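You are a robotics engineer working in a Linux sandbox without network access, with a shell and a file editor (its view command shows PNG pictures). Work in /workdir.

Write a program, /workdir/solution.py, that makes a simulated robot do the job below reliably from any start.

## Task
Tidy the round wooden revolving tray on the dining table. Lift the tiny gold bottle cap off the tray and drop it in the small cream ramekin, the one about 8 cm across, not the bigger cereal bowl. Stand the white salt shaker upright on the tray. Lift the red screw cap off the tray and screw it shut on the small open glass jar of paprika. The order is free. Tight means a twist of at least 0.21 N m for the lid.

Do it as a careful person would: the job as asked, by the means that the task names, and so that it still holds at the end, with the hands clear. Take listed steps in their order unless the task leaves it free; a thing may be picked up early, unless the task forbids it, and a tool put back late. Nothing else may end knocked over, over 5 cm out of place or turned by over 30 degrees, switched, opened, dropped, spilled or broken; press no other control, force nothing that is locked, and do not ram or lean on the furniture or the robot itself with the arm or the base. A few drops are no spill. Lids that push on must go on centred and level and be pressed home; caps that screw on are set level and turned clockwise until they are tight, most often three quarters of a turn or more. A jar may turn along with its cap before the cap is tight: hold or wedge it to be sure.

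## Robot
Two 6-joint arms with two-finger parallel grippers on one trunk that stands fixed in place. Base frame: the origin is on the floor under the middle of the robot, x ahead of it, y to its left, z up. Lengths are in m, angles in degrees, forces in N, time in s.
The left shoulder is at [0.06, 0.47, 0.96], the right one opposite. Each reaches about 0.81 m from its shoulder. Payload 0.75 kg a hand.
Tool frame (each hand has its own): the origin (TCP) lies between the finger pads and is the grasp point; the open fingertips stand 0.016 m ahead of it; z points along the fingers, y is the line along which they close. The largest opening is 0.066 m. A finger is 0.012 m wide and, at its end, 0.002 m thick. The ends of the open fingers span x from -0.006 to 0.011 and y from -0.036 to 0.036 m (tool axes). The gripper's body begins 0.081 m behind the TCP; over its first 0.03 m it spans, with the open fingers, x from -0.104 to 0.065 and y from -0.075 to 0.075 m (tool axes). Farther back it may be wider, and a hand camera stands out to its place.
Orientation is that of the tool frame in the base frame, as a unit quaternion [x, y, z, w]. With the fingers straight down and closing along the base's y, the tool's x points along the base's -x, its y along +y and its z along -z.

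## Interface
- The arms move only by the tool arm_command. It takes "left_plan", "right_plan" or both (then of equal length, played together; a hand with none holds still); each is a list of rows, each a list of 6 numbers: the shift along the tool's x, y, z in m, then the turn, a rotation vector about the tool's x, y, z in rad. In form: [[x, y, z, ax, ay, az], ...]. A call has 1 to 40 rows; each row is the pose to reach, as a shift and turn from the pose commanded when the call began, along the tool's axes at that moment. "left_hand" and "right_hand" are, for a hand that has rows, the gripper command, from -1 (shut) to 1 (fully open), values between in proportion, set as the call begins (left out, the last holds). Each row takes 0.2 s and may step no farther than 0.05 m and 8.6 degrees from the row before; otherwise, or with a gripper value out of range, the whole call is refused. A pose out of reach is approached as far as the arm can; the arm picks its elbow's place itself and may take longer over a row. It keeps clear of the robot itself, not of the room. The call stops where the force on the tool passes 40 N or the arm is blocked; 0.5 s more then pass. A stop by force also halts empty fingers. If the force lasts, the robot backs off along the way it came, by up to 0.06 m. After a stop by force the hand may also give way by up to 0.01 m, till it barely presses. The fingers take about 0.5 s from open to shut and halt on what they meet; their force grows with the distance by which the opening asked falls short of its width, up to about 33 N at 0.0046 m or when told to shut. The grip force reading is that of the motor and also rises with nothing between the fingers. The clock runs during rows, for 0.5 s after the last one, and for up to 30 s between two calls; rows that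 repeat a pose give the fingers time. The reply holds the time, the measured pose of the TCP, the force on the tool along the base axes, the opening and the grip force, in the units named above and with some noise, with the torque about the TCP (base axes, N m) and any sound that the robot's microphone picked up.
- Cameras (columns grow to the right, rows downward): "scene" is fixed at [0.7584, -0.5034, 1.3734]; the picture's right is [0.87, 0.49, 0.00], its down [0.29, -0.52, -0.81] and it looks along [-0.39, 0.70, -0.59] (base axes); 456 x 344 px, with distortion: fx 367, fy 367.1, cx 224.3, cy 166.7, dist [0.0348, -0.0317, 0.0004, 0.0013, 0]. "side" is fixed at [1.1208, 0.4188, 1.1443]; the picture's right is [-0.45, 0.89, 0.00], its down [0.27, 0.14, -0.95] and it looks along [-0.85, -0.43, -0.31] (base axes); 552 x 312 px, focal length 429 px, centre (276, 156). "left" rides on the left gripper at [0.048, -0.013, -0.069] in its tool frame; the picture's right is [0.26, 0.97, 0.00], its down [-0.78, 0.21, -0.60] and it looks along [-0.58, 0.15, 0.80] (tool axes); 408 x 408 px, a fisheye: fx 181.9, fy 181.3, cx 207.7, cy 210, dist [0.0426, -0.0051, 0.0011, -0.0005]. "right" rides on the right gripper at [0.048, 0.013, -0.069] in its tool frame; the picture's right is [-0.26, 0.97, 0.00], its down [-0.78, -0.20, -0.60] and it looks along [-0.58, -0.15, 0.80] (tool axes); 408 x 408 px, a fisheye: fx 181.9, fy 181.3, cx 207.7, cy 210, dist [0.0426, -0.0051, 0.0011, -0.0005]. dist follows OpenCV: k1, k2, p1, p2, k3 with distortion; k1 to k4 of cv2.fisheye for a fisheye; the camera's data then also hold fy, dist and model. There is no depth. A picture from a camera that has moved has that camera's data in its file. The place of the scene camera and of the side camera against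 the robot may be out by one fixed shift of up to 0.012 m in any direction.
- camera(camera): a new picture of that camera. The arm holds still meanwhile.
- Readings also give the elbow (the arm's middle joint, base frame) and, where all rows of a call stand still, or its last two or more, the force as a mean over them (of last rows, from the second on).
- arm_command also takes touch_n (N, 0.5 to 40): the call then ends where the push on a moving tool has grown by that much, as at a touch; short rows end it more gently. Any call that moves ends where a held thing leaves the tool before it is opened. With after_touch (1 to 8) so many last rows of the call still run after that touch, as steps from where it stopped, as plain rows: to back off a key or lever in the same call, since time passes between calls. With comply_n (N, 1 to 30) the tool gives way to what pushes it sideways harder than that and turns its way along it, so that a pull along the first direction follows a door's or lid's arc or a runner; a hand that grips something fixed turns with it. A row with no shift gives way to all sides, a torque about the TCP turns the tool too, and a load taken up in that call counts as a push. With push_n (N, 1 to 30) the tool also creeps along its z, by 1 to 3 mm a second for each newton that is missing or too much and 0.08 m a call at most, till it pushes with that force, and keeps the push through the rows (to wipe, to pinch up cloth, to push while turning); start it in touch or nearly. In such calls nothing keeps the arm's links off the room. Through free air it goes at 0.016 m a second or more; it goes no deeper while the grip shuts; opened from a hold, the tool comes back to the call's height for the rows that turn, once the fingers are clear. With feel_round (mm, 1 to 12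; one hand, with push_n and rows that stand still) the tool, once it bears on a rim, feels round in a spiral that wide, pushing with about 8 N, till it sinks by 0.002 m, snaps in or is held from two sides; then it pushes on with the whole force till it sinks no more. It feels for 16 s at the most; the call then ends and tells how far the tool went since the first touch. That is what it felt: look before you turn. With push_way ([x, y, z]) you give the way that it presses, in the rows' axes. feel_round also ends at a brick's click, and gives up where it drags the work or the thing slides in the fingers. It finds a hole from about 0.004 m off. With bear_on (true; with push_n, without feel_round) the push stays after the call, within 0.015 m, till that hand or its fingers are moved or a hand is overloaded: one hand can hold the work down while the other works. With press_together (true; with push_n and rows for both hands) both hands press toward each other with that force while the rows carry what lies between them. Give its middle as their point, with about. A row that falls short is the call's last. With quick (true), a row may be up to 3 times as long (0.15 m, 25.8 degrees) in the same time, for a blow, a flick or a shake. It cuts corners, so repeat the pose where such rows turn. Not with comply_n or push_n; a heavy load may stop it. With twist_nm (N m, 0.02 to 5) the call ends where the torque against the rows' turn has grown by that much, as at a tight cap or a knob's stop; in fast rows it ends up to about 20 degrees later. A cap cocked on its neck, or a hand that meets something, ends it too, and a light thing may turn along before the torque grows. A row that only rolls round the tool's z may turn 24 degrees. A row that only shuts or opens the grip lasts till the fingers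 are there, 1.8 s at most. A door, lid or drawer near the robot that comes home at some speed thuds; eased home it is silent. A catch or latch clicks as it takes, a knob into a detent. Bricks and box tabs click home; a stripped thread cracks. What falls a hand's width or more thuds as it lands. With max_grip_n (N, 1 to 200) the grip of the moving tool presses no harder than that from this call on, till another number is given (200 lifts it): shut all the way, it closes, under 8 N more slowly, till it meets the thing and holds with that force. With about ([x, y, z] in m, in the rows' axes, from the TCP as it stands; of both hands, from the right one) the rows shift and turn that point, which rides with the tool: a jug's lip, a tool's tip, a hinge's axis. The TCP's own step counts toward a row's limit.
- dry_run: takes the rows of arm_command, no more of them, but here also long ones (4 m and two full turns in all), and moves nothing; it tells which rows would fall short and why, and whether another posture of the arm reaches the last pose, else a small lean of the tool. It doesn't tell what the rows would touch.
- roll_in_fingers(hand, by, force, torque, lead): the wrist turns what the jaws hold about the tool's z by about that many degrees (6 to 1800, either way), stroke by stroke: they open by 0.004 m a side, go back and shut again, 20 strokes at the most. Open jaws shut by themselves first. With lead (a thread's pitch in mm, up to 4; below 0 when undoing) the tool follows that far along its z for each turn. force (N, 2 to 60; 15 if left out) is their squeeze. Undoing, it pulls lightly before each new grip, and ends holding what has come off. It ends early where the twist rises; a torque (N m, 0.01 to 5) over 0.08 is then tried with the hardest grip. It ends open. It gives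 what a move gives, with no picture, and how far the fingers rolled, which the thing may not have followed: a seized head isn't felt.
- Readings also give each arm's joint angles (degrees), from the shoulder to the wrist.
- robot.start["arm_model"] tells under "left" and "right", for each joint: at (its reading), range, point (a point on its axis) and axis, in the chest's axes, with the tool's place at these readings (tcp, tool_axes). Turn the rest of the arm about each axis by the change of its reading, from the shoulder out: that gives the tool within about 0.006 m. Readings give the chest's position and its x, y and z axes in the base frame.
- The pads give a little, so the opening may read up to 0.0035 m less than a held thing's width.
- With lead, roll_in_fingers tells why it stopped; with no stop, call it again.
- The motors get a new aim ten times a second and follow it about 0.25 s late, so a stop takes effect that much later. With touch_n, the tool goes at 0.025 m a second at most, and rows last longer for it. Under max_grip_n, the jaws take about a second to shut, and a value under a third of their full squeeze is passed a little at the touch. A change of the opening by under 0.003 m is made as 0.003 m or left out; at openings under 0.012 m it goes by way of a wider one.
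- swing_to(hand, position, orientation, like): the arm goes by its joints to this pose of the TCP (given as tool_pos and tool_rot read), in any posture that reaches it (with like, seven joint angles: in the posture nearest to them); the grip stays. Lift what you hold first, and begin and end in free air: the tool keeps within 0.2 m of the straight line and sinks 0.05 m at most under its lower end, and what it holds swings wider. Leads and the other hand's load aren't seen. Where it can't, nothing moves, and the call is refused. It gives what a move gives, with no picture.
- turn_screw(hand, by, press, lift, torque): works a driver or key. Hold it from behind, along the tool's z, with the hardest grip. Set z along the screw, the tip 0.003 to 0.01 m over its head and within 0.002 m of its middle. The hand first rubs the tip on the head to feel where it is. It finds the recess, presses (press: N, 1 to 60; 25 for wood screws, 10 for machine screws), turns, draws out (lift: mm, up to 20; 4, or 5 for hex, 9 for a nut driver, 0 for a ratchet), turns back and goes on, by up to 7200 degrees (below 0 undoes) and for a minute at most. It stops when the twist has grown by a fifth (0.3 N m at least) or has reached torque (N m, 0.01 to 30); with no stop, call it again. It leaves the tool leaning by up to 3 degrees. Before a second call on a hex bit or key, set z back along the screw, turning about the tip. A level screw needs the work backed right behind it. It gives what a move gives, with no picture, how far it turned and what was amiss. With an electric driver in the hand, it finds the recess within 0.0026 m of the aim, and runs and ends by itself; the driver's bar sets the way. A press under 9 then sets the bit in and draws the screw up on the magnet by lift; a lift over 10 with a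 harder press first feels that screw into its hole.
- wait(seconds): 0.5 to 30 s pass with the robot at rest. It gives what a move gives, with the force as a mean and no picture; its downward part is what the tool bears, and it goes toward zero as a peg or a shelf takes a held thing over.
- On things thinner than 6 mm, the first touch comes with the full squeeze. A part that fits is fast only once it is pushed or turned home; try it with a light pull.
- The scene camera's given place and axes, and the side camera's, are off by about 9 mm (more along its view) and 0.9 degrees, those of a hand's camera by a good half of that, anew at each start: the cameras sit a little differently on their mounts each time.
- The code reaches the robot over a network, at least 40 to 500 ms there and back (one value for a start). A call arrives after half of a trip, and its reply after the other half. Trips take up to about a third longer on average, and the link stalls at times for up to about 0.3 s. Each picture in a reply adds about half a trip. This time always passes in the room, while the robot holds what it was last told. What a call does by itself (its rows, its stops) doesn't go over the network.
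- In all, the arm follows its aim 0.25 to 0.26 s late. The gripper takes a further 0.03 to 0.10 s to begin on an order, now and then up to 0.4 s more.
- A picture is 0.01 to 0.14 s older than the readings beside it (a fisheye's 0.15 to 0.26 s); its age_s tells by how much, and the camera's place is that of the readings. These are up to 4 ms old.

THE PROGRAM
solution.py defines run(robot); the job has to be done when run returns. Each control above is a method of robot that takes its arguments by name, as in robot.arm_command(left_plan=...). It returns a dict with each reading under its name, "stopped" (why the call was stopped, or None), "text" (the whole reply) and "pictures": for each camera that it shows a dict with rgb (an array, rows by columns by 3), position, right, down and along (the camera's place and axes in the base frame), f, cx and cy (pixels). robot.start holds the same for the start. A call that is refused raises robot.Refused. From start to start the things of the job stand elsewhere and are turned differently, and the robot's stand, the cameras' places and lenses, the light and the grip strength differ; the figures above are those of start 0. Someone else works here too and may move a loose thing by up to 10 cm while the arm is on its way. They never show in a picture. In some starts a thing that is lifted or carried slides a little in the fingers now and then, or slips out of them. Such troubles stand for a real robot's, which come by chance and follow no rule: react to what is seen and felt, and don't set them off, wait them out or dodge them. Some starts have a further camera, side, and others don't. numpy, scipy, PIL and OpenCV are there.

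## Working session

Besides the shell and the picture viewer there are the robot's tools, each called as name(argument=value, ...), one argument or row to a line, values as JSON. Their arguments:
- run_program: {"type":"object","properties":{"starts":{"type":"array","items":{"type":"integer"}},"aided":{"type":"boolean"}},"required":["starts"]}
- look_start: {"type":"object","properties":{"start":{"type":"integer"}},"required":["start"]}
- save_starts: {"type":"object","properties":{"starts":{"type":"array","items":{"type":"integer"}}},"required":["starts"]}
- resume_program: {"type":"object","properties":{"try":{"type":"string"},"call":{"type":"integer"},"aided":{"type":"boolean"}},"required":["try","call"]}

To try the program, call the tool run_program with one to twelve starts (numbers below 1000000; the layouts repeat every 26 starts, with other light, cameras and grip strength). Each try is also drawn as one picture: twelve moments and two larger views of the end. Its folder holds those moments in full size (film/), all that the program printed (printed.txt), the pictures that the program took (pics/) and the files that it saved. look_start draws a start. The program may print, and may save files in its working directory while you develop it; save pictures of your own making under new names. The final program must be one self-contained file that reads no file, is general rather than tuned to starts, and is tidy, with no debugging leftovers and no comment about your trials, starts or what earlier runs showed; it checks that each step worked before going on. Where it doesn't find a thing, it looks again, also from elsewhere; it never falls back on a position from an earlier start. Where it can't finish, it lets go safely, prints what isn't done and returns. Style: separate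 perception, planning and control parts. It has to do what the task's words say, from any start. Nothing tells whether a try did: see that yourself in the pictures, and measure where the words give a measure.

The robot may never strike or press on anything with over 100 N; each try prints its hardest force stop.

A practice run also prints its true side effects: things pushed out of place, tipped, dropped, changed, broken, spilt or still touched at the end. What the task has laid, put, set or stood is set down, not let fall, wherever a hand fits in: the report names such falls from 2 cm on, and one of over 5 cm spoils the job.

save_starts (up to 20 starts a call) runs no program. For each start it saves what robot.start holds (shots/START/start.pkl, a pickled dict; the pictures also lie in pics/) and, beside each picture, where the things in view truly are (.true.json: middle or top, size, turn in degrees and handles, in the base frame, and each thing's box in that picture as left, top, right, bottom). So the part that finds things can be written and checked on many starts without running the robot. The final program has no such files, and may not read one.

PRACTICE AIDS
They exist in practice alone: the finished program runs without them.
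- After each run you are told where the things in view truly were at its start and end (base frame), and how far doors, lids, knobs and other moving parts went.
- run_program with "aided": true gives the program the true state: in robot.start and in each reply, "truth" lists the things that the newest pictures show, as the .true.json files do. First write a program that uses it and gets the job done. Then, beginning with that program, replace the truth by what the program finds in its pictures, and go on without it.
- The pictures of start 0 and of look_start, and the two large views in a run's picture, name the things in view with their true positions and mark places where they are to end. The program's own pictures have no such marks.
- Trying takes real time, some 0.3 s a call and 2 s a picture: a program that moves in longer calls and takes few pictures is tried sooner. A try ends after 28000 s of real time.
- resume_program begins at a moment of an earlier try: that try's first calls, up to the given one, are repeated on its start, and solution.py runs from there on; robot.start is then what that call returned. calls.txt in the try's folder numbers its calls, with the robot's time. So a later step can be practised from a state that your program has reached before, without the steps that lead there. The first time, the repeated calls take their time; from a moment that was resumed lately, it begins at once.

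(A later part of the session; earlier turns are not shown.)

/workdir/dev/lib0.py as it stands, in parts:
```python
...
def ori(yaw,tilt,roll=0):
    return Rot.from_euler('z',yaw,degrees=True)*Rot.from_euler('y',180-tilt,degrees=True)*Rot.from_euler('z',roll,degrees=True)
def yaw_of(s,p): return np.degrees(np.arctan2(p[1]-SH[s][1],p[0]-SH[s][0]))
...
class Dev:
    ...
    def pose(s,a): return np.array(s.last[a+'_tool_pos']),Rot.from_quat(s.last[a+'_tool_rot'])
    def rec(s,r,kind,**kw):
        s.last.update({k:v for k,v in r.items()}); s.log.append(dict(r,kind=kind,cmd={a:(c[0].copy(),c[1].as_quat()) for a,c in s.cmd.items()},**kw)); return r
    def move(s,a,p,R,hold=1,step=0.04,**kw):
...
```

```bash
cd /workdir; ls runs dev; python3 - <<'E'
import pickle, numpy as np
L=pickle.load(open('runs/005_start7/log.pkl','rb'))
for r in L[:3]:
    if 'time' in r: print(r['text'][:900]); print()
E
```

```text
dev:
__pycache__
lib0.py
mont.py
s1.png
s2.png
sheet.py
summary.py

runs:
003_start9
004_start9
005_start1
005_start28
005_start7
time: 0.0
left_tool_pos: [0.4022, 0.3305, 1.0561]
left_tool_rot: [0.001, 1.0, 0.002, -0.004]
left_force: [-0.1, -0.2, 0.3]
left_torque: [-0.01, 0.08, 0.02]
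left_finger_gap: 0.066
left_grasp_force: 0.0
left_joint angles: [22.2, 2.2, 0.0, 88.1, 0.0, 90.2, 22.1]
left_elbow: [0.1259, 0.443, 1.257]
right_tool_pos: [0.3528, 0.0122, 0.967]
right_tool_rot: [-0.001, 1.0, -0.011, -0.008]
right_force: [-0.8, -1.5, -0.8]
right_torque: [-0.23, 0.13, -0.05]
right_finger_gap: 0.066
right_grasp_force: 0.1
right_joint angles: [58.7, 59.3, 0.0, 10.3, 0.2, 112.0, 58.5]
right_elbow: [0.2102, -0.224, 1.062]
chest position: [0.0001, -0.0001, 0.9599]
chest axes: [[1.0, -0.0002, 0.0], [0.0002, 1.0, 0.0], [0.0, 0.0, 1.0]]

time: 4.5
left_tool_pos: [0.4023, 0.3307, 1.0561]
left_tool_rot: [0.001, 1.0, 0.003, -0.004]
left_force: [-0.2, 0.6, 0.6]
left_torque: [-0.04, 0.06, 0.0]
left_finger_gap: 0.066
left_grasp_force: 0.1
left_joint angles: [22.2, 2.2, 0.0, 88.1, -0.1, 90.2, 22.1]
left_elbow: [0.1259, 0.443, 1.257]
right_tool_pos: [0.3565, -0.0085, 0.9813]
right_tool_rot: [-0.001, 0.999, -0.028, -0.019]
right_force: [-1.5, -3.3, -1.5]
right_torque: [-0.13, -0.07, -0.03]
right_finger_gap: 0.066
right_grasp_force: 0.1
right_joint angles: [57.2, 62.1, 0.0, 1.7, 0.2, 120.1, 57.2]
right_elbow: [0.2191, -0.224, 1.048]
right joints allow a turn about the tool's z of: [110.0, -230.0]
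chest position: [0.0001, -0.0001, 0.9599]
chest axes: [[1.0, 0.0, 0.0], [0.0, 1.0, 0.0], [0.0, 0.0, 1.0]]
stops so far: 1
stopped in row 15 (right hand): the arm was blocked; the commanded pose is now the measured one

time: 7.3
left_tool_pos: [0.4455, 0.3019, 0.9146]
left_tool_rot: [0.436, 0.86, 0.018, 0.264]
left_force: [1.4, -2.0, 6.6]
left_mean force: [0.8, -1.25, 5.64]
left_torque: [0.25, 0.32, -0.03]
left_finger_gap: 0.066
left_grasp_force: 0.1
left_joint angles: [23.8, 2.4, 0.0, 122.3, -1.0, 24.6, -29.1]
left_elbow: [0.1259, 0.4412, 1.2569]
right_tool_pos: [0.3564, -0.0085, 0.9811]
right_tool_rot: [-0.001, 0.999, -0.028, -0.019]
right_force: [-1.9, -3.7, -1.8]
right_mean force: [-2.15, -3.18, -1.89]
right_torque: [-0.09, -0.03, -0.06]
right_finger_gap: 0.066
right_grasp_force: 0.1
right_joint angles: [57.2, 62.1, 0.0, 1.7, 0.2, 120.1, 57.2]
right_elbow: [0.2191, -0.224, 1.048]
left joints allow a turn about the tool's z of: [140.0, -200.0]
chest position: [0.0001, -0.0001, 0.9599]
chest axes: [[1.0, 0.0, 0.0], [0.0, 1.0, 0.0], [0.0, 0.0, 1.0]]
stops so far: 1
```

View /workdir/runs/005_start7/film.png

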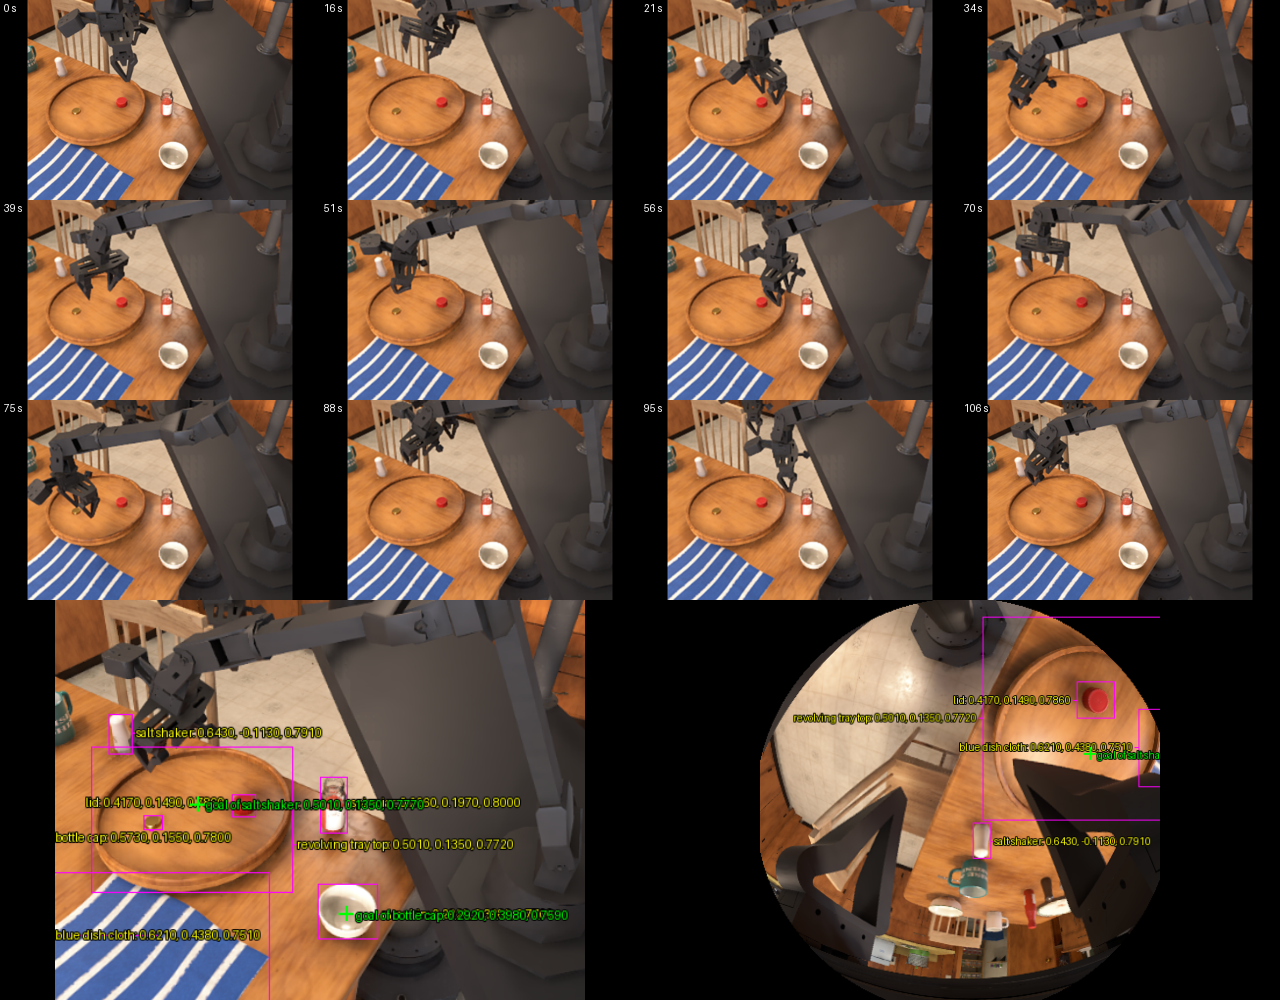

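```bash
cd /workdir; cat > dev/geo.py <<'E'
import numpy as np, cv2, pickle, json, glob
from scipy.spatial.transform import Rotation as Rot
class Cam:
    def __init__(s,p):
        s.rgb=p['rgb']; s.pos=np.array(p['position'],float)
        M=np.array([p['right'],p['down'],p['along']],float).T
        u,_,vt=np.linalg.svd(M); s.R=u@vt
        s.f=np.array([p['f'],p.get('fy',p['f'])]); s.c=np.array([p['cx'],p['cy']]); s.model=p.get('model'); s.k=np.array(p.get('dist',[0]*5),float)
    def moved(s,x):
        import copy; c=copy.copy(s); c.pos=s.pos+x[:3]; c.R=Rot.from_rotvec(x[3:6]).as_matrix()@s.R; return c
    def proj(s,P):
        X=(np.asarray(P,float)-s.pos)@s.R; k=s.k
        if s.model=='fisheye':
            r=np.hypot(X[...,0],X[...,1])+1e-12; t=np.arctan2(r,X[...,2]); t2=t*t
            d=t*(1+t2*(k[0]+t2*(k[1]+t2*(k[2]+t2*k[3]))))
            xy=X[...,:2]*(d/r)[...,None]
        else:
            x=X[...,0]/X[...,2]; y=X[...,1]/X[...,2]; r2=x*x+y*y; g=1+r2*(k[0]+r2*(k[1]+r2*k[4]))
            xy=np.stack([x*g+2*k[2]*x*y+k[3]*(r2+2*x*x),y*g+k[2]*(r2+2*y*y)+2*k[3]*x*y],-1)
        return xy*s.f+s.c
def samp(img,uv):
    sh=uv.shape[:-1]; u=uv.reshape(-1,2).astype(np.float32)
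    n=len(u); w=1000; pad=(-n)%w; u=np.vstack([u,np.zeros((pad,2),np.float32)]).reshape(-1,w,2)
    o=cv2.remap(img,u[...,0],u[...,1],cv2.INTER_LINEAR); return o.reshape((-1,)+img.shape[2:])[:n].reshape(sh+img.shape[2:])
def circ(c,r,z,n=90):
    a=np.linspace(0,2*np.pi,n,endpoint=False); return np.stack([c[0]+r*np.cos(a),c[1]+r*np.sin(a),np.full(n,z)],-1)
def things(r):
    t=r['truth']; t=t['things'] if isinstance(t,dict) else t
    return {x['name']:x for x in t}
def pview(cam,P,half,n=200,up=(0,0,1)):
    P=np.array(P,float); w=P-cam.pos; w/=np.linalg.norm(w); u=np.cross(w,up); 
    if np.linalg.norm(u)<0.05: u=np.cross(w,[1,0,0])
    u/=np.linalg.norm(u); v=np.cross(w,u)
    g=np.linspace(-half,half,n); G=P+g[None,:,None]*u+g[:,None,None]*v
    uv=cam.proj(G).astype(np.float32)
    return cv2.remap(cam.rgb,uv[...,0],uv[...,1],cv2.INTER_CUBIC)
E
python3 - <<'E'
import sys; sys.path.insert(0,'/workdir/dev')
from geo import *
ims=[]
for run in ['005_start1','005_start7','005_start28']:
    L=pickle.load(open(f'/workdir/runs/{run}/log.pkl','rb'))
    C=[r for r in L if r['kind']=='cam']
    if run=='005_start1': print(C[0]['truth'], C[0]['taken'])
    for r in C[:2]:
        cam=Cam(r['pictures'][r['cam']]); T=things(r); c=T['middle of the revolving tray']['top']
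        im=cv2.resize(cam.rgb[:,:,::-1],None,fx=1.6,fy=1.6,interpolation=cv2.INTER_CUBIC)
        P=np.vstack([circ(c,0.1655,0.79,60),circ(T['lid']['centre'],0.0195,0.795,12),circ(T['bottle cap']['centre'],0.0145,0.78,12)])
        for u in (cam.proj(P)+.5)*1.6-.5: cv2.circle(im,tuple(np.round(u).astype(int)),1,(0,255,0),-1)
        ims.append(im)
cv2.imwrite('/workdir/dev/s1.png',np.vstack([np.hstack(ims[0::2]),np.hstack(ims[1::2])]))
E
```

```text
[{'name': 'bottle cap', 'centre': [0.479, -0.226, 0.78], 'size': [0.029, 0.029, 0.006], 'yaw': 80.0, 'tilt': 0, 'foot_top_z': [0.777, 0.783]}, {'name': 'ramekin', 'centre': [0.593, 0.075, 0.77], 'size': [0.084, 0.08, 0.041], 'yaw': -78.0, 'tilt': 0, 'foot_top_z': [0.75, 0.791]}, {'name': 'salt shaker', 'centre': [0.425, -0.412, 0.791], 'size': [0.042, 0.042, 0.082], 'yaw': -17.0, 'tilt': 0, 'foot_top_z': [0.75, 0.832]}, {'name': 'middle of the revolving tray', 'top': [0.45, -0.194, 0.777], 'size': [0.2, 0.2], 'yaw': 0.0}, {'name': 'spice jar', 'centre': [0.318, 0.059, 0.8], 'size': [0.043, 0.043, 0.1], 'yaw': 132.0, 'tilt': 0, 'foot_top_z': [0.75, 0.85]}, {'name': 'lid', 'centre': [0.4, -0.124, 0.786], 'size': [0.039, 0.039, 0.018], 'yaw': 0.0, 'tilt': 0, 'foot_top_z': [0.777, 0.795]}, {'name': 'revolving tray top', 'centre': [0.45, -0.194, 0.772], 'handles': [[0.615, -0.194, 0.786]], 'moves': 'turns', 'axis': [0.0, 0.0, 1.0], 'pivot': [0.45, -0.194, 0.77], 'now': -0.0, 'shut_open': [0.0, 360.0]}, {'name': 'blue dish cloth', 'centre': [0.749, -0.129, 0.751], 'corners': [[0.899, 0.023, 0.752], [0.595, 0.015, 0.751], [0.609, -0.287, 0.751], [0.913, -0.279, 0.751]], 'top_z': 0.752, 'own_corners': [[0.913, -0.279, 0.751], [0.899, 0.023, 0.752], [0.595, 0.015, 0.751], [0.609, -0.287, 0.751]], 'lies_open': 1.0}] 
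```

View /workdir/dev/s1.png

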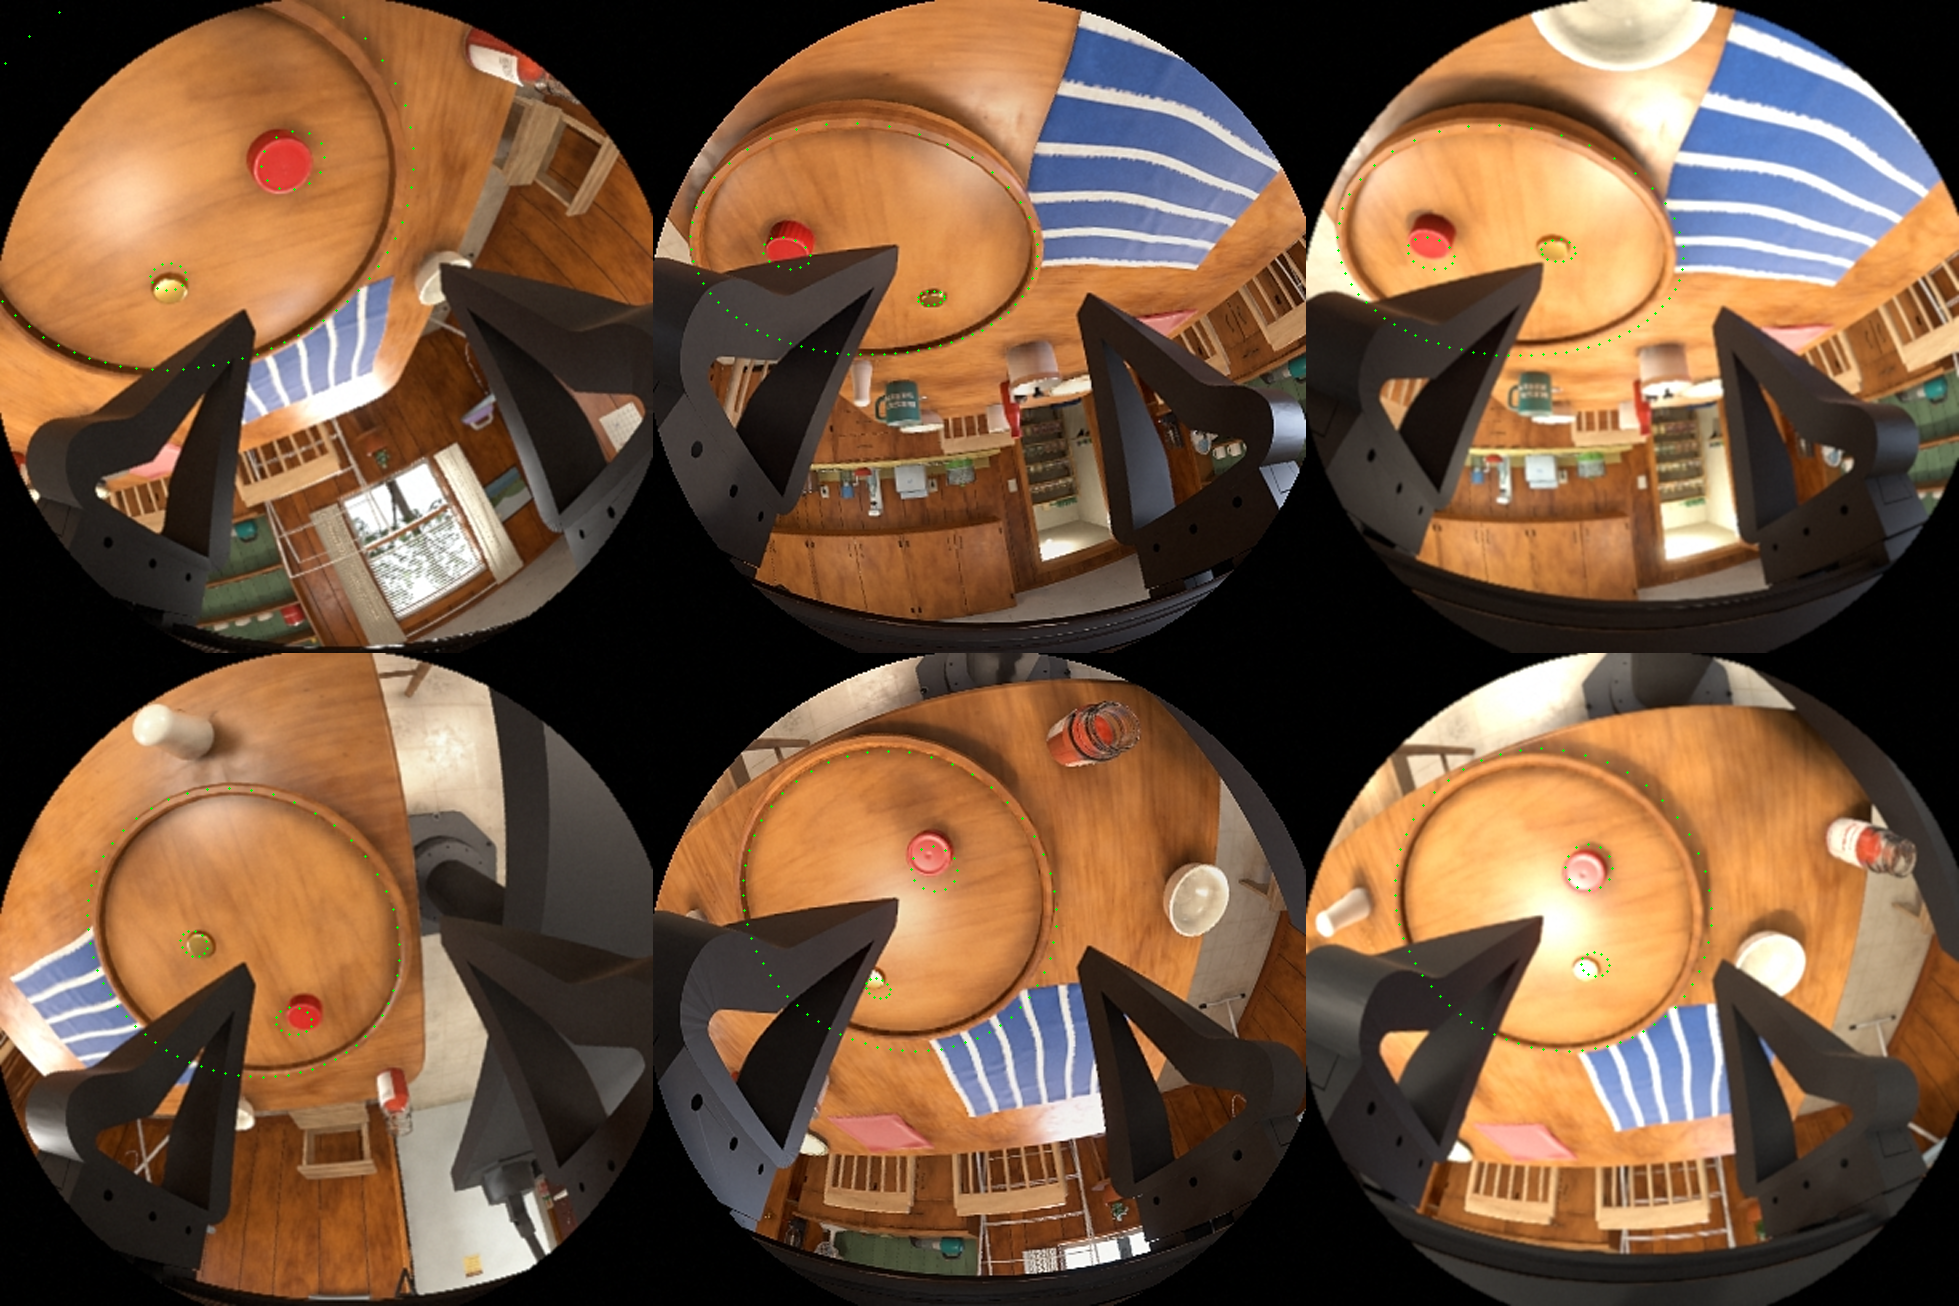

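```bash
cd /workdir; cat >> dev/geo.py <<'E'
def rays(cam,uv):
    xy=(np.asarray(uv,float)-cam.c)/cam.f; k=cam.k
    if cam.model=='fisheye':
        d=np.hypot(xy[...,0],xy[...,1])+1e-12; t=d.copy()
        for _ in range(8):
            t2=t*t; t=d/(1+t2*(k[0]+t2*(k[1]+t2*(k[2]+t2*k[3]))))
        v=np.concatenate([xy*(np.sin(t)/d)[...,None],np.cos(t)[...,None]],-1)
    else:
        p=xy.copy()
        for _ in range(8):
            x,y=p[...,0],p[...,1]; r2=x*x+y*y; g=1+r2*(k[0]+r2*(k[1]+r2*k[4]))
            p=(xy-np.stack([2*k[2]*x*y+k[3]*(r2+2*x*x),k[2]*(r2+2*y*y)+2*k[3]*x*y],-1))/g[...,None]
        v=np.concatenate([p,np.ones(p.shape[:-1]+(1,))],-1); v/=np.linalg.norm(v,axis=-1,keepdims=True)
    return v@cam.R.T
def hit(cam,uv,z):
    v=rays(cam,uv); return cam.pos+v*((z-cam.pos[2])/v[...,2])[...,None]
E
cat > dev/sfm.py <<'E'
import sys; sys.path.insert(0,'/workdir/dev')
from geo import *
from scipy.optimize import least_squares
import scipy.sparse as sp, scipy.sparse.linalg as spl
run=sys.argv[1]
L=pickle.load(open(f'/workdir/runs/{run}/log.pkl','rb'))
C=[];last={}
for r in L:
    if r['kind']=='cam': C.append((Cam(r['pictures'][r['cam']]),dict(last),r['cam'],things(r)))
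    else: last=r
cams=[c[0] for c in C]; n=len(cams)
G=np.stack([cv2.cvtColor(c.rgb,cv2.COLOR_RGB2GRAY) for c in cams])
mask=(np.percentile(G,70,axis=0)>75).astype(np.uint8); mask=cv2.erode(mask,np.ones((9,9),np.uint8))
sift=cv2.SIFT_create(contrastThreshold=0.008,edgeThreshold=8,enable_precise_upscale=True)
F=[]
for c,g in zip(cams,G):
    k,d=sift.detectAndCompute(g,mask*255); uv=np.array([p.pt for p in k]); d=np.sqrt(d/d.sum(1,keepdims=True)); F.append((uv,d,rays(c,uv)))
print('feat',[len(f[0]) for f in F][:8])
par={}
def find(a):
    while par.setdefault(a,a)!=a: a=par[a]
    return a
for i in range(n):
  for j in range(i):
    S=F[i][1]@F[j][1].T; b=cams[j].pos-cams[i].pos
    nn=np.cross(F[i][2],b); nn/=np.linalg.norm(nn,axis=1,keepdims=True)
    ok=np.abs(nn@F[j][2].T)<0.15
    D=np.sqrt(np.maximum(0,2-2*S))+~ok*9; o=np.argsort(D,1)[:,:2]; ar=np.arange(len(D))
    g=(D[ar,o[:,0]]<0.8*D[ar,o[:,1]])&(D.argmin(0)[o[:,0]]==ar)&(D[ar,o[:,0]]<0.5)
    a=ar[g]; bb=o[g,0]
    if len(a)<20: continue
    va=F[i][2][a]@cams[i].R; vb=F[j][2][bb]@cams[j].R
    E,m=cv2.findEssentialMat(va[:,:2]/va[:,2:],vb[:,:2]/vb[:,2:],np.eye(3),cv2.RANSAC,0.999,0.005)
    if m is None or m.sum()<18: continue
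    for x,y in zip(a[m.ravel()>0],bb[m.ravel()>0]): par[find((i,x))]=find((j,y))
tr={}
for k in list(par): tr.setdefault(find(k),[]).append(k)
tr=[t for t in tr.values() if len(t)>=3 and len({i for i,_ in t})==len(t)]
# inverse-depth points
ci=np.array([i for t in tr for i,_ in t]); pi=np.array([k for k,t in enumerate(tr) for _ in t]); uv=np.array([F[i][0][x] for t in tr for i,x in t])
O=np.array([cams[t[0][0]].pos for t in tr]); V=np.array([F[t[0][0]][2][t[0][1]] for t in tr])
rho=np.where(V[:,2]<-0.3,-V[:,2]/(O[:,2]-0.76),0.7)
U1=np.cross(V,[0.3,0.5,0.8]); U1/=np.linalg.norm(U1,axis=1,keepdims=True); U2=np.cross(V,U1)
X=np.zeros((n,6)); P=np.c_[np.zeros((len(tr),2)),rho]; P0=np.array([c.pos for c in cams]); R0=np.array([c.R for c in cams])
base=cams[0].moved(np.zeros(6)); base.pos=np.zeros(3); base.R=np.eye(3)
def res(X,P):
    R=Rot.from_rotvec(X[:,3:]).as_matrix()@R0
    W=(V+P[:,:1]*U1+P[:,1:2]*U2)[pi]+P[pi,2:]*(O[pi]-(P0+X[:,:3])[ci])
    return base.proj(np.einsum('ni,nij->nj',W,R[ci]))-uv
for it in range(40):
    r=res(X,P); e=np.linalg.norm(r,axis=1); s=max(0.5,12*0.75**it); w=1/np.sqrt(1+(e/s)**2)/0.4
    rows=[];cols=[];vals=[]; m=len(r)
    for k in range(9):
        X2=X.copy();P2=P.copy()
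        if k<6: X2[:,k]+=1e-6; col=ci*6+k
        else: P2[:,k-6]+=1e-6; col=6*n+pi*3+k-6
        d=(res(X2,P2)-r)/1e-6*w[:,None]
        for a in range(2): rows.append(np.arange(m)*2+a); cols.append(col); vals.append(d[:,a])
    J=sp.csr_matrix((np.concatenate(vals),(np.concatenate(rows),np.concatenate(cols))),shape=(2*m,6*n+3*len(tr)))
    pw=np.r_[np.tile([1/0.02]*3+[1/0.08]*3,n),np.zeros(3*len(tr))]**2
    H=J.T@J+sp.diags(pw+np.r_[np.zeros(6*n),np.ones(3*len(tr))*1.0]); g=J.T@(r*w[:,None]).ravel()+pw*np.r_[X.ravel(),P.ravel()]
    d=-spl.spsolve(H.tocsc(),g); X+=d[:6*n].reshape(-1,6); P+=d[6*n:].reshape(-1,3)
e=np.linalg.norm(res(X,P),axis=1)
print('tracks',len(tr),'obs',len(e),'median',np.median(e),'inl',(e<1).mean(), np.bincount(ci[e<1],minlength=n))
W=O+(V+P[:,:1]*U1+P[:,1:2]*U2)/P[:,2:]
good=np.array([np.all(e[pi==k]<1) for k in range(len(tr))])
pickle.dump((C,X,W[good]),open(f'/workdir/dev/sfm_{run}.pkl','wb'))
E
for r in 005_start1 005_start7 005_start28; do time python3 dev/sfm.py $r; done 2>&1 | grep -v "^$\|user\|sys"
```

```text
feat [1350, 1168, 1395, 1010, 1371, 1252, 1173, 1241]
tracks 1866 obs 8840 median 0.2735556622787594 inl 0.8598416289592761 [304 346 281 208 308 328 256 311 329 212 254 249 259 212 395 211 421 261
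 333 289 285 403 247 230 381 288]
real	0m45.112s
feat [859, 1032, 975, 914, 1005, 845, 782, 1122]
tracks 1550 obs 7398 median 0.26603434856445535 inl 0.8656393619897269 [206 271 205 219 275 203 260 250 281 273 291 232 310 254 162 238 167 156
 296 234 285 300 263 232 245 296]
real	0m31.364s
feat [899, 1192, 1269, 1017, 980, 992, 881, 1060]
tracks 1663 obs 8053 median 0.2631425153904615 inl 0.8693654538681237 [217 275 234 199 277 260 344 263 318 329 323 294 361 266 175 203 219 120
 382 216 400 350 128 270 237 341]
real	0m36.867s
```

```bash
cd /workdir; cat > dev/kin0.py <<'E'
import numpy as np
from scipy.spatial.transform import Rotation as Rot
J=[0,1,3,4,5,6]
class Kin:
    def __init__(s,start,a):
        m=start['arm_model'][a]; c=np.array(start['chest position'])
        s.q0=np.radians(np.array(m['at'])[J]); s.pt=np.array(m['point'])[J]+c; s.ax=np.array(m['axis'])[J]; s.ax/=np.linalg.norm(s.ax,axis=1,keepdims=True)
        s.tcp=np.array(m['tcp'])+c; u,_,vt=np.linalg.svd(np.array(m['tool_axes']).T); s.R=u@vt
    def fk(s,q):
        R=np.eye(3); t=np.zeros(3); P=[];A=[]
        for i in range(6):
            P.append(R@s.pt[i]+t); A.append(R@s.ax[i])
            Ri=Rot.from_rotvec(s.ax[i]*(q[i]-s.q0[i])).as_matrix(); t=t+R@(s.pt[i]-Ri@s.pt[i]); R=R@Ri
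        p=R@s.tcp+t; P=np.array(P);A=np.array(A)
        return p,R@s.R,np.vstack([np.cross(A,p-P).T,A.T]),P,A
    def ik(s,p,R,q):
        q=q.copy()
        for _ in range(30):
            p1,R1,Jm,_,_=s.fk(q); e=np.r_[p-p1,Rot.from_matrix(R@R1.T).as_rotvec()]
            if np.abs(e).max()<1e-7: break
            q+=np.linalg.solve(Jm.T@Jm+1e-7*np.eye(6),Jm.T@e)
        return q
E
cat > dev/errfit.py <<'E'
import sys; sys.path.insert(0,'/workdir/dev')
from geo import *; from kin0 import *
from scipy.optimize import least_squares
np.set_printoptions(precision=2,suppress=True,linewidth=200)
for run in sys.argv[1:]:
    C,X,W=pickle.load(open(f'/workdir/dev/sfm_{run}.pkl','rb')); L=pickle.load(open(f'/workdir/runs/{run}/log.pkl','rb'))
    a=C[0][2]; K=Kin(L[0],a); T=C[0][3]; cams=[c[0].moved(x) for c,x in zip(C,X)]
    # gauge: table plane + lid and cap
    tc=np.array(T['middle of the revolving tray']['top']); rr=np.linalg.norm(W[:,:2]-tc[:2],axis=1)
    S=W[(rr>0.18)&(rr<0.5)&(np.abs(W[:,2]-0.75)<0.03)]; w=np.ones(len(S))
    for it in range(30):
        A=np.c_[S[:,:2]-tc[:2],np.ones(len(S))]; co=np.linalg.lstsq(A*w[:,None],S[:,2]*w,rcond=None)[0]; e=S[:,2]-A@co; w=1/(1+(e/max(0.001,0.02*0.8**it))**2)
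    print(run,a,'plane',len(S),(np.abs(e)<0.002).sum(),np.degrees(co[:2]),co[2]*1000)
    nrm=np.r_[-co[:2],1]; nrm/=np.linalg.norm(nrm); Rg=Rot.from_rotvec(np.cross(nrm,[0,0,1])).as_matrix(); o=np.r_[tc[:2],co[2]]; o2=np.r_[tc[:2],0.751]
    Q=[];D=[];TAU=[];LAG=[]
    for (c0,r,_,_),c in zip(C,cams):
        q=np.radians(np.array(r[a+'_joint angles'])[J]); p,R,Jm,P,A=K.fk(q)
        Q.append(q); 
        com=[(P[1]+P[2])/2,(P[2]+P[4])/2,p-0.11*R[:,2]-0.01*R[:,0]]; ms=[0.8,0.9,0.9]; first=[1,2,5]
        TAU.append([sum(np.cross(com[k]-P[i],[0,0,-9.8*ms[k]])@A[i] for k in range(3) if i<=first[k]) for i in range(6)])
        pc,qc=r['cmd'][a]; LAG.append(K.ik(pc,Rot.from_quat(qc).as_matrix(),q)-q)
        c.pos=Rg@(c.pos-o)+o2; c.R=Rg@c.R
    Q=np.array(Q);TAU=np.array(TAU);LAG=np.array(LAG)
    raw=np.array([np.r_[(c.pos-c0[0].pos)*1000,np.degrees(Rot.from_matrix(c.R@c0[0].R.T).as_rotvec())] for c,c0 in zip(cams,C)])
    print(' raw mean',raw.mean(0),'sd',raw.std(0))
    def model(x,use):
        out=[]
        for (c0,r,_,_),c,q,tau,lag in zip(C,cams,Q,TAU,LAG):
            dq=x[:6]+x[6:12]*tau*use[0]+x[12:18]*np.sign(lag)*use[1]+x[28:34]*np.tanh(tau/0.05)*use[2]
            p0,R0=K.fk(q)[:2]; p1,R1=K.fk(q+dq)[:2]
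            pl=R0.T@(c0.pos-p0)+x[18:21]; Rl=Rot.from_rotvec(x[21:24]).as_matrix()@R0.T@c0.R
            pw=p1+R1@pl; Rw=R1@Rl
            pm=(c.pos-o2)*(1+x[27])+o2+x[24:27]
            out.append(np.r_[(pm-pw)*1000,np.degrees(Rot.from_matrix(c.R@Rw.T).as_rotvec())])
        return np.array(out)
    for use in [(0,0,0),(1,0,0),(1,1,0),(1,0,1),(1,1,1)]:
        pw=np.r_[[1/0.05]*6,[1/0.03]*6,[1/0.02]*6,[1/0.005]*3,[1/0.01]*3,[1/0.03]*3,1/0.05,[1/0.03]*6]
        f=least_squares(lambda x:np.r_[(model(x,use)/[1,1,1,.2,.2,.2]).ravel(),x*pw],np.zeros(34),max_nfev=6); x=f.x
        print(use,'rms',model(x,use).std(0),'\n    off',np.degrees(x[:6]),'comp',np.degrees(x[6:12]),'lash',np.degrees(x[12:18]),'glash',np.degrees(x[28:34]),'mount',x[18:21]*1000,np.degrees(x[21:24]),'gauge',x[24:28]*1000)
    print(' |lag| deg median',np.degrees(np.median(np.abs(LAG),0)),'max',np.degrees(np.abs(LAG).max(0)),'mean',np.degrees(LAG.mean(0)))
E
python3 dev/errfit.py 005_start1 005_start7 005_start28
```

```text
005_start1 right plane 359 215 [-0.1 -1.6] 749.550176656133
 raw mean [-0.43 -6.66 -0.85  1.69 -0.09 -0.37] sd [3.7  2.64 1.01 0.72 0.46 0.2 ]
(0, 0, 0) rms [0.26 0.28 0.4  0.05 0.06 0.07] 
    off [ 2.66 -0.03 -0.23  0.71 -1.14  2.83] comp [ 0.  0. -0.  0. -0.  0.] lash [-0.  0.  0. -0. -0.  0.] glash [0. 0. 0. 0. 0. 0.] mount [ 0.55 -3.31  0.7 ] [-0.25  0.51  0.15] gauge [-6.02 24.47 -0.09  5.68]
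(1, 0, 0) rms [0.26 0.29 0.4  0.05 0.05 0.07] 
    off [ 2.66 -0.01  0.12  0.72 -1.08  2.83] comp [ 0.    0.   -0.11  0.38 -0.07 -0.  ] lash [-0.  0.  0. -0.  0.  0.] glash [0. 0. 0. 0. 0. 0.] mount [ 0.52 -3.32  0.31] [-0.24  0.49  0.15] gauge [-5.9  24.56  0.34  5.97]
(1, 1, 0) rms [0.25 0.28 0.39 0.05 0.05 0.06] 
    off [ 2.67  0.03  0.01  0.72 -1.09  2.83] comp [ 0.   -0.   -0.08  0.42 -0.08 -0.04] lash [-0.02  0.01  0.   -0.01 -0.   -0.01] glash [0. 0. 0. 0. 0. 0.] mount [ 0.5  -3.36  0.43] [-0.24  0.49  0.15] gauge [-5.87 24.56  0.22  5.71]
(1, 0, 1) rms [0.26 0.29 0.39 0.05 0.05 0.07] 
    off [ 2.66 -0.01  0.09  0.72 -1.12  2.83] comp [ 0.    0.   -0.11  0.08 -0.1   0.01] lash [-0.  0.  0.  0.  0.  0.] glash [ 0.   -0.    0.03  0.06  0.09 -0.06] mount [ 0.43 -3.31  0.36] [-0.25  0.46  0.15] gauge [-5.91 24.55  0.31  6.  ]
(1, 1, 1) rms [0.25 0.29 0.39 0.05 0.05 0.06] 
    off [ 2.67  0.02 -0.    0.71 -1.12  2.84] comp [-0.   -0.   -0.07  0.03 -0.09  0.01] lash [-0.02  0.01  0.   -0.02  0.   -0.01] glash [-0.    0.01 -0.    0.09  0.08 -0.09] mount [ 0.38 -3.34  0.49] [-0.25  0.44  0.15] gauge [-5.86 24.56  0.2   5.72]
 |lag| deg median [0.1  0.65 0.35 0.3  0.22 0.26] max [0.46 1.63 0.85 0.61 1.1  0.96] mean [ 0.07 -0.25 -0.01 -0.12 -0.13  0.11]
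005_start7 left plane 442 287 [-0.02 -1.99] 750.1174698957307
 raw mean [-0.22 -8.42  4.21  2.13 -0.01  0.07] sd [2.46 1.62 0.76 0.29 0.37 0.24]
(0, 0, 0) rms [0.23 0.26 0.29 0.06 0.07 0.04] 
    off [ 0.54  0.11 -0.09 -1.73  1.27  1.06] comp [ 0.  0. -0. -0.  0.  0.] lash [ 0. -0. -0.  0. -0.  0.] glash [0. 0. 0. 0. 0. 0.] mount [-3.8  -1.36 -3.4 ] [-0.41 -0.1  -0.02] gauge [-0.64  6.76 -1.38  2.25]
(1, 0, 0) rms [0.24 0.26 0.28 0.06 0.06 0.04] 
    off [ 0.54  0.04 -0.1  -1.73  1.33  1.06] comp [-0.    0.    0.    0.14 -0.14 -0.22] lash [ 0.  0.  0. -0.  0. -0.] glash [0. 0. 0. 0. 0. 0.] mount [-3.84 -1.36 -3.64] [-0.4  -0.1  -0.02] gauge [-0.74  6.83 -0.9   2.14]
(1, 1, 0) rms [0.23 0.26 0.26 0.06 0.06 0.03] 
    off [ 0.55  0.06 -0.11 -1.74  1.32  1.07] comp [ 0.    0.    0.01 -0.02 -0.13 -0.19] lash [-0.01 -0.01  0.    0.02  0.01  0.01] glash [0. 0. 0. 0. 0. 0.] mount [-3.82 -1.37 -3.62] [-0.4  -0.1  -0.02] gauge [-0.77  6.78 -0.99  2.18]
(1, 0, 1) rms [0.23 0.26 0.28 0.06 0.05 0.03] 
    off [ 0.55  0.02 -0.03 -1.73  1.21  1.06] comp [-0.    0.01 -0.01 -0.05 -0.2  -0.05] lash [ 0. -0.  0. -0. -0.  0.] glash [-0.    0.01 -0.01  0.07  0.2  -0.12] mount [-3.97 -1.33 -3.59] [-0.41 -0.16 -0.01] gauge [-0.76  6.82 -0.93  2.27]
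(1, 1, 1) rms [0.23 0.26 0.26 0.06 0.05 0.03] 
    off [ 0.55  0.04 -0.05 -1.73  1.19  1.06] comp [-0.    0.   -0.   -0.08 -0.21 -0.04] lash [-0.01 -0.01  0.    0.01  0.    0.01] glash [ 0.    0.02 -0.02  0.06  0.2  -0.11] mount [-3.94 -1.33 -3.56] [-0.41 -0.15 -0.01] gauge [-0.76  6.79 -1.05  2.26]
 |lag| deg median [0.3  0.85 0.45 0.47 0.29 0.59] max [ 4.47 13.91 16.84  2.7  11.04 30.65] mean [-0.22  0.12 -0.23  0.01  0.13  1.19]
005_start28 left plane 429 279 [1.3  1.11] 742.2430499098405
 raw mean [ 5.93  4.77  9.35 -1.19  1.39  0.26] sd [2.88 3.55 1.97 0.46 0.23 0.31]
(0, 0, 0) rms [0.25 0.31 0.21 0.05 0.06 0.04] 
    off [ 1.6  -0.05  0.22  2.05  0.41  1.16] comp [ 0. -0. -0.  0. -0.  0.] lash [-0.  0. -0. -0. -0.  0.] glash [0. 0. 0. 0. 0. 0.] mount [ 4.78  1.42 -6.38] [-0.46 -0.19 -0.07] gauge [-21.3  -13.65  -2.46  -6.21]
(1, 0, 0) rms [0.25 0.31 0.21 0.05 0.05 0.04] 
    off [ 1.6  -0.09  0.13  2.04  0.44  1.17] comp [ 0.    0.    0.03  0.13 -0.17  0.13] lash [ 0. -0.  0.  0. -0.  0.] glash [0. 0. 0. 0. 0. 0.] mount [ 4.73  1.41 -6.57] [-0.45 -0.19 -0.07] gauge [-21.37 -13.57  -2.17  -6.35]
(1, 1, 0) rms [0.24 0.3  0.22 0.05 0.05 0.04] 
    off [ 1.6  -0.07  0.16  2.03  0.42  1.18] comp [-0.   -0.    0.02  0.06 -0.2   0.14] lash [ 0.   -0.01 -0.01  0.01 -0.02  0.02] glash [0. 0. 0. 0. 0. 0.] mount [ 4.74  1.42 -6.56] [-0.44 -0.19 -0.07] gauge [-21.38 -13.57  -2.25  -6.38]
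(1, 0, 1) rms [0.25 0.31 0.21 0.05 0.05 0.04] 
    off [ 1.6  -0.08  0.11  2.05  0.41  1.17] comp [-0.    0.    0.02  0.01 -0.2   0.01] lash [-0. -0. -0. -0. -0.  0.] glash [ 0.   -0.03  0.04  0.02  0.07  0.03] mount [ 4.71  1.43 -6.59] [-0.45 -0.2  -0.07] gauge [-21.37 -13.55  -2.05  -6.32]
(1, 1, 1) rms [0.24 0.31 0.22 0.05 0.05 0.04] 
    off [ 1.6  -0.06  0.12  2.04  0.4   1.18] comp [ 0.    0.    0.02 -0.03 -0.23  0.  ] lash [ 0.   -0.01 -0.01  0.01 -0.02  0.02] glash [-0.   -0.02  0.04  0.    0.05  0.05] mount [ 4.74  1.43 -6.59] [-0.45 -0.19 -0.07] gauge [-21.38 -13.55  -2.12  -6.37]
 |lag| deg median [0.21 0.69 0.44 0.53 0.38 0.32] max [0.72 2.57 1.38 1.09 0.93 0.95] mean [-0.01 -0.79  0.24  0.51 -0.22 -0.21]
```

```bash
cd /workdir; cat > dev/lag.py <<'E'
import sys; sys.path.insert(0,'/workdir/dev')
from geo import *; from kin0 import *
np.set_printoptions(precision=2,suppress=True,linewidth=220)
for run in sys.argv[1:]:
    L=pickle.load(open(f'/workdir/runs/{run}/log.pkl','rb'))
    M=[r for r in L if r['kind']=='move'][1:]; a=M[0]['arm']; K=Kin(L[0],a)
    qp=None; qcp=None; rows=[]; E=[]
    for r in M:
        q=np.radians(np.array(r[a+'_joint angles'])[J]); p,R,Jm,P,A=K.fk(q); E.append(p-r[a+'_tool_pos'])
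        q=K.ik(np.array(r[a+'_tool_pos']),Rot.from_quat(r[a+'_tool_rot']).as_matrix(),q)
        pc,qc=r['cmd'][a]; qc=K.ik(pc,Rot.from_quat(qc).as_matrix(),q)
        tau=-Jm.T@np.r_[r[a+'_force'],r[a+'_torque']]
        com=[(P[1]+P[2])/2,(P[2]+P[4])/2,p-0.11*R[:,2]-0.01*R[:,0]]; ms=[0.8,0.9,0.9]; first=[1,2,5]
        g=[sum(np.cross(com[k]-P[i],[0,0,-9.8*ms[k]])@A[i] for k in range(3) if i<=first[k]) for i in range(6)]
        if qp is not None and not r['stopped'] and not any('reach' in k for k in r): rows.append(np.r_[np.degrees(qc-qcp),np.degrees(q-qp),np.degrees(qc-q),tau,g])
        qp=q;qcp=qc
    rows=np.array(rows); print(run,'fk err mm',np.abs(E).max(0)*1000, np.mean(E,0)*1000)
    for j in range(6):
        dc,dq,lag,tau,g=rows[:,j::6].T
        big=np.abs(dc)>3
        k=np.polyfit(lag,tau,1)
        print(' joint',j,'lag after + %.2f±%.2f  after - %.2f±%.2f'%(lag[big&(dc>0)].mean(),lag[big&(dc>0)].std(),lag[big&(dc<0)].mean(),lag[big&(dc<0)].std()),' tau/deg %.2f off %.2f resid %.3f'%(k[0],k[1],np.std(tau-np.polyval(k,lag))), 'g',g.mean().round(2))
    if run==sys.argv[1]:
        for r in rows[13:26]: print(r[:6],r[6:12],r[12:18])
E
python3 dev/lag.py 005_start1 005_start7 005_start28
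```

```text
005_start1 fk err mm [0.64 0.46 0.61] [-0.07  0.03 -0.02]
 joint 0 lag after + 0.19±0.15  after - 0.00±0.17  tau/deg 1.33 off -0.16 resid 0.350 g 0.0
 joint 1 lag after + 0.42±0.24  after - -1.24±0.33  tau/deg -0.39 off -0.81 resid 1.071 g 6.15
 joint 2 lag after + 0.32±0.15  after - -0.32±0.28  tau/deg 8.96 off -1.09 resid 2.791 g 3.84
 joint 3 lag after + nan±nan  after - nan±nan  tau/deg 0.11 off 0.00 resid 0.166 g -0.02
 joint 4 lag after + 0.04±0.23  after - -0.23±0.20  tau/deg -1.75 off -1.00 resid 2.608 g 0.18
 joint 5 lag after + 0.31±0.19  after - -0.04±0.35  tau/deg -0.02 off -0.00 resid 0.050 g 0.0
[-0.06  0.29 -0.38  0.62  0.47  0.  ] [ 0.04  0.33 -0.54  0.9   0.86  0.15] [-0.16  0.25 -0.23  0.34  0.09 -0.15]
[-0.1  -0.04  0.15 -0.28 -0.38 -0.16] [-0.07  0.06 -0.11  0.17  0.1  -0.04] [-0.18  0.15  0.03 -0.11 -0.39 -0.26]
[-0.03 -0.1   0.26 -0.45 -0.49 -0.11] [-0.15  0.05 -0.07 -0.67 -0.46 -0.36] [-0.06  0.01  0.36  0.12 -0.42 -0.01]
[ 0.12 -0.14  0.33  0.22 -0.03  0.25] [-0.03 -0.05  0.09  0.01 -0.3   0.12] [ 0.09 -0.08  0.6   0.33 -0.15  0.13]
[-14.57  26.56 -53.43  -0.16  26.9  -59.98] [-14.68  26.48 -52.98   0.2   26.79 -59.98] [ 0.2  -0.    0.15 -0.02 -0.04  0.13]
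[-15.07 -45.97  69.04   0.02 -23.05  30.  ] [-14.84 -45.06  69.13   0.17 -23.24  29.79] [-0.03 -0.92  0.06 -0.18  0.15  0.34]
[  0.98  24.03 -21.63   0.08 -17.42  89.95] [  0.91  22.59 -21.12   0.16 -17.02  89.98] [ 0.05  0.52 -0.45 -0.26 -0.25  0.31]
[  17.14   24.08  -40.04   -0.1    30.96 -119.94] [  17.01   24.49  -40.29   -0.27   30.75 -119.7 ] [ 0.17  0.1  -0.2  -0.09 -0.04  0.07]
[-14.1  -28.24  43.95   0.05 -45.69  59.98] [-13.97 -26.61  43.52   0.33 -45.47  59.72] [ 0.05 -1.53  0.24 -0.37 -0.26  0.33]
[ 0.05 -1.48  0.17 -0.38 -0.24  0.33] [-0.14 -1.24  0.15  0.05 -0.34 -0.25] [ 0.24 -1.76  0.26 -0.8  -0.17  0.91]
[ 0.2  -0.27  0.08 -0.44  0.08  0.59] [-0.02 -0.4  -0.01 -0.49  0.08  0.77] [ 0.46 -1.63  0.35 -0.75 -0.17  0.73]
[ 0.21  0.11  0.11  0.08 -0.01 -0.2 ] [ 0.35 -0.03  0.03 -0.33  0.01  0.2 ] [ 0.32 -1.5   0.43 -0.33 -0.19  0.33]
[-0.14  0.14  0.08  0.41 -0.02 -0.39] [ 0.07 -0.06  0.15  0.47 -0.13 -0.6 ] [ 0.12 -1.3   0.35 -0.39 -0.09  0.53]
005_start7 fk err mm [0.75 0.65 0.71] [ 0.16 -0.06 -0.08]
 joint 0 lag after + -0.53±0.97  after - -0.89±0.96  tau/deg 0.32 off 0.24 resid 0.741 g 0.0
 joint 1 lag after + 0.43±0.41  after - -1.48±0.68  tau/deg -0.06 off -0.72 resid 1.456 g 7.34
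 joint 2 lag after + 0.80±1.23  after - -0.21±0.58  tau/deg 1.22 off -1.20 resid 3.960 g 3.94
 joint 3 lag after + nan±nan  after - nan±nan  tau/deg 0.00 off -0.00 resid 0.174 g -0.0
 joint 4 lag after + -0.20±0.80  after - -0.65±0.86  tau/deg -0.39 off -0.35 resid 2.830 g 0.15
 joint 5 lag after + 0.67±1.19  after - -0.17±1.82  tau/deg 0.07 off -0.02 resid 0.147 g -0.0
005_start28 fk err mm [0.7  0.65 0.81] [ 0.18  0.02 -0.05]
 joint 0 lag after + 0.11±0.25  after - -0.23±0.16  tau/deg 1.15 off 0.10 resid 0.288 g 0.0
 joint 1 lag after + 0.18±0.29  after - -1.85±0.39  tau/deg -0.49 off -1.30 resid 1.552 g 7.45
 joint 2 lag after + 0.67±0.37  after - -0.36±0.45  tau/deg 6.30 off -2.43 resid 3.136 g 3.93
 joint 3 lag after + nan±nan  after - nan±nan  tau/deg 0.07 off 0.01 resid 0.180 g 0.0
 joint 4 lag after + 0.01±0.35  after - -0.40±0.27  tau/deg -1.46 off -0.92 resid 3.277 g 0.14
 joint 5 lag after + 0.00±0.30  after - -0.55±0.31  tau/deg 0.01 off 0.02 resid 0.051 g -0.0/workdir/dev/lag.py:22: RuntimeWarning: Mean of empty slice.
  print(' joint',j,'lag after + %.2f±%.2f  after - %.2f±%.2f'%(lag[big&(dc>0)].mean(),lag[big&(dc>0)].std(),lag[big&(dc<0)].mean(),lag[big&(dc<0)].std()),' tau/deg %.2f off %.2f resid %.3f'%(k[0],k[1],np.std(tau-np.polyval(k,lag))), 'g',g.mean().round(2))
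numpy/_core/_methods.py:144: RuntimeWarning: invalid value encountered in scalar divide
  ret = ret.dtype.type(ret / rcount)
numpy/_core/_methods.py:222: RuntimeWarning: Degrees of freedom <= 0 for slice
  ret = _var(a, axis=axis, dtype=dtype, out=out, ddof=ddof,
numpy/_core/_methods.py:180: RuntimeWarning: invalid value encountered in divide
  arrmean = um.true_divide(arrmean, div, out=arrmean,
numpy/_core/_methods.py:214: RuntimeWarning: invalid value encountered in scalar divide
  ret = ret.dtype.type(ret / rcount)
```

```bash
cd /workdir; cat > solution.py <<'E'
import sys; sys.path.insert(0,'/workdir/dev')
from lib0 import *
from kin0 import *
np.set_printoptions(precision=2,suppress=True,linewidth=200)
def run(robot):
    d=Dev(robot); a='left'; K=Kin(robot.start,a)
    def show(tag):
        r=d.last; p,R=d.pose(a); pc,Rc=d.cmd[a]
        q=np.radians(np.array(r[a+'_joint angles'])[J]); q=K.ik(p,R.as_matrix(),q); qc=K.ik(pc,Rc.as_matrix(),q)
        print(tag,r['time'],'err',(p-pc)*1000,'lag',np.degrees(qc-q),'F',r[a+'_force'],r[a+'_torque'])
    def wait(t): d.rec(robot.wait(seconds=t),'wait'); show('wait')
    def dither(amps,rep=1):
        pc,Rc=d.cmd[a]; q=np.radians(np.array(d.last[a+'_joint angles'])[J]); qc=K.ik(pc,Rc.as_matrix(),q); p0,R0=K.fk(qc)[:2]; rows=[]
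        for A in amps:
            p,R=K.fk(qc+np.radians(A*np.array([0.3,1,-0.6,0.3,-0.4,0.3])))[:2]
            rows+=[list(np.r_[R0.T@(p-p0),Rot.from_matrix(R0.T@R).as_rotvec()])]*rep
        d.rec(robot.arm_command(left_plan=rows),'move'); show('dither')
    p=np.array([0.36,0.22,0.98]); R=ori(yaw_of(a,p),0)
    d.move(a,p,R,hold=0); show('move')
    for t in (0.5,0.5,0.5,1,1,2,4): wait(t)
    p=p+[0,0,-0.06]; d.move(a,p,R,hold=0); show('down')
    for t in (0.5,0.5,1,2): wait(t)
    p=p+[0,0,0.06]; d.move(a,p,R,hold=0); show('up')
    dither([2,-1.6,1.2,-0.9,0.6,-0.3,0],2); wait(0.5); wait(1)
    for k in range(8):
        p=p+[0.001,0,0]; d.move(a,p,R,hold=0); show('x+')
    for k in range(8):
        p=p+[0,0,-0.002]; d.move(a,p,R,hold=0); show('z-')
    for k in range(6):
        d.move(a,p,R,hold=0); show('same')
E

```

```text
(no output)
```

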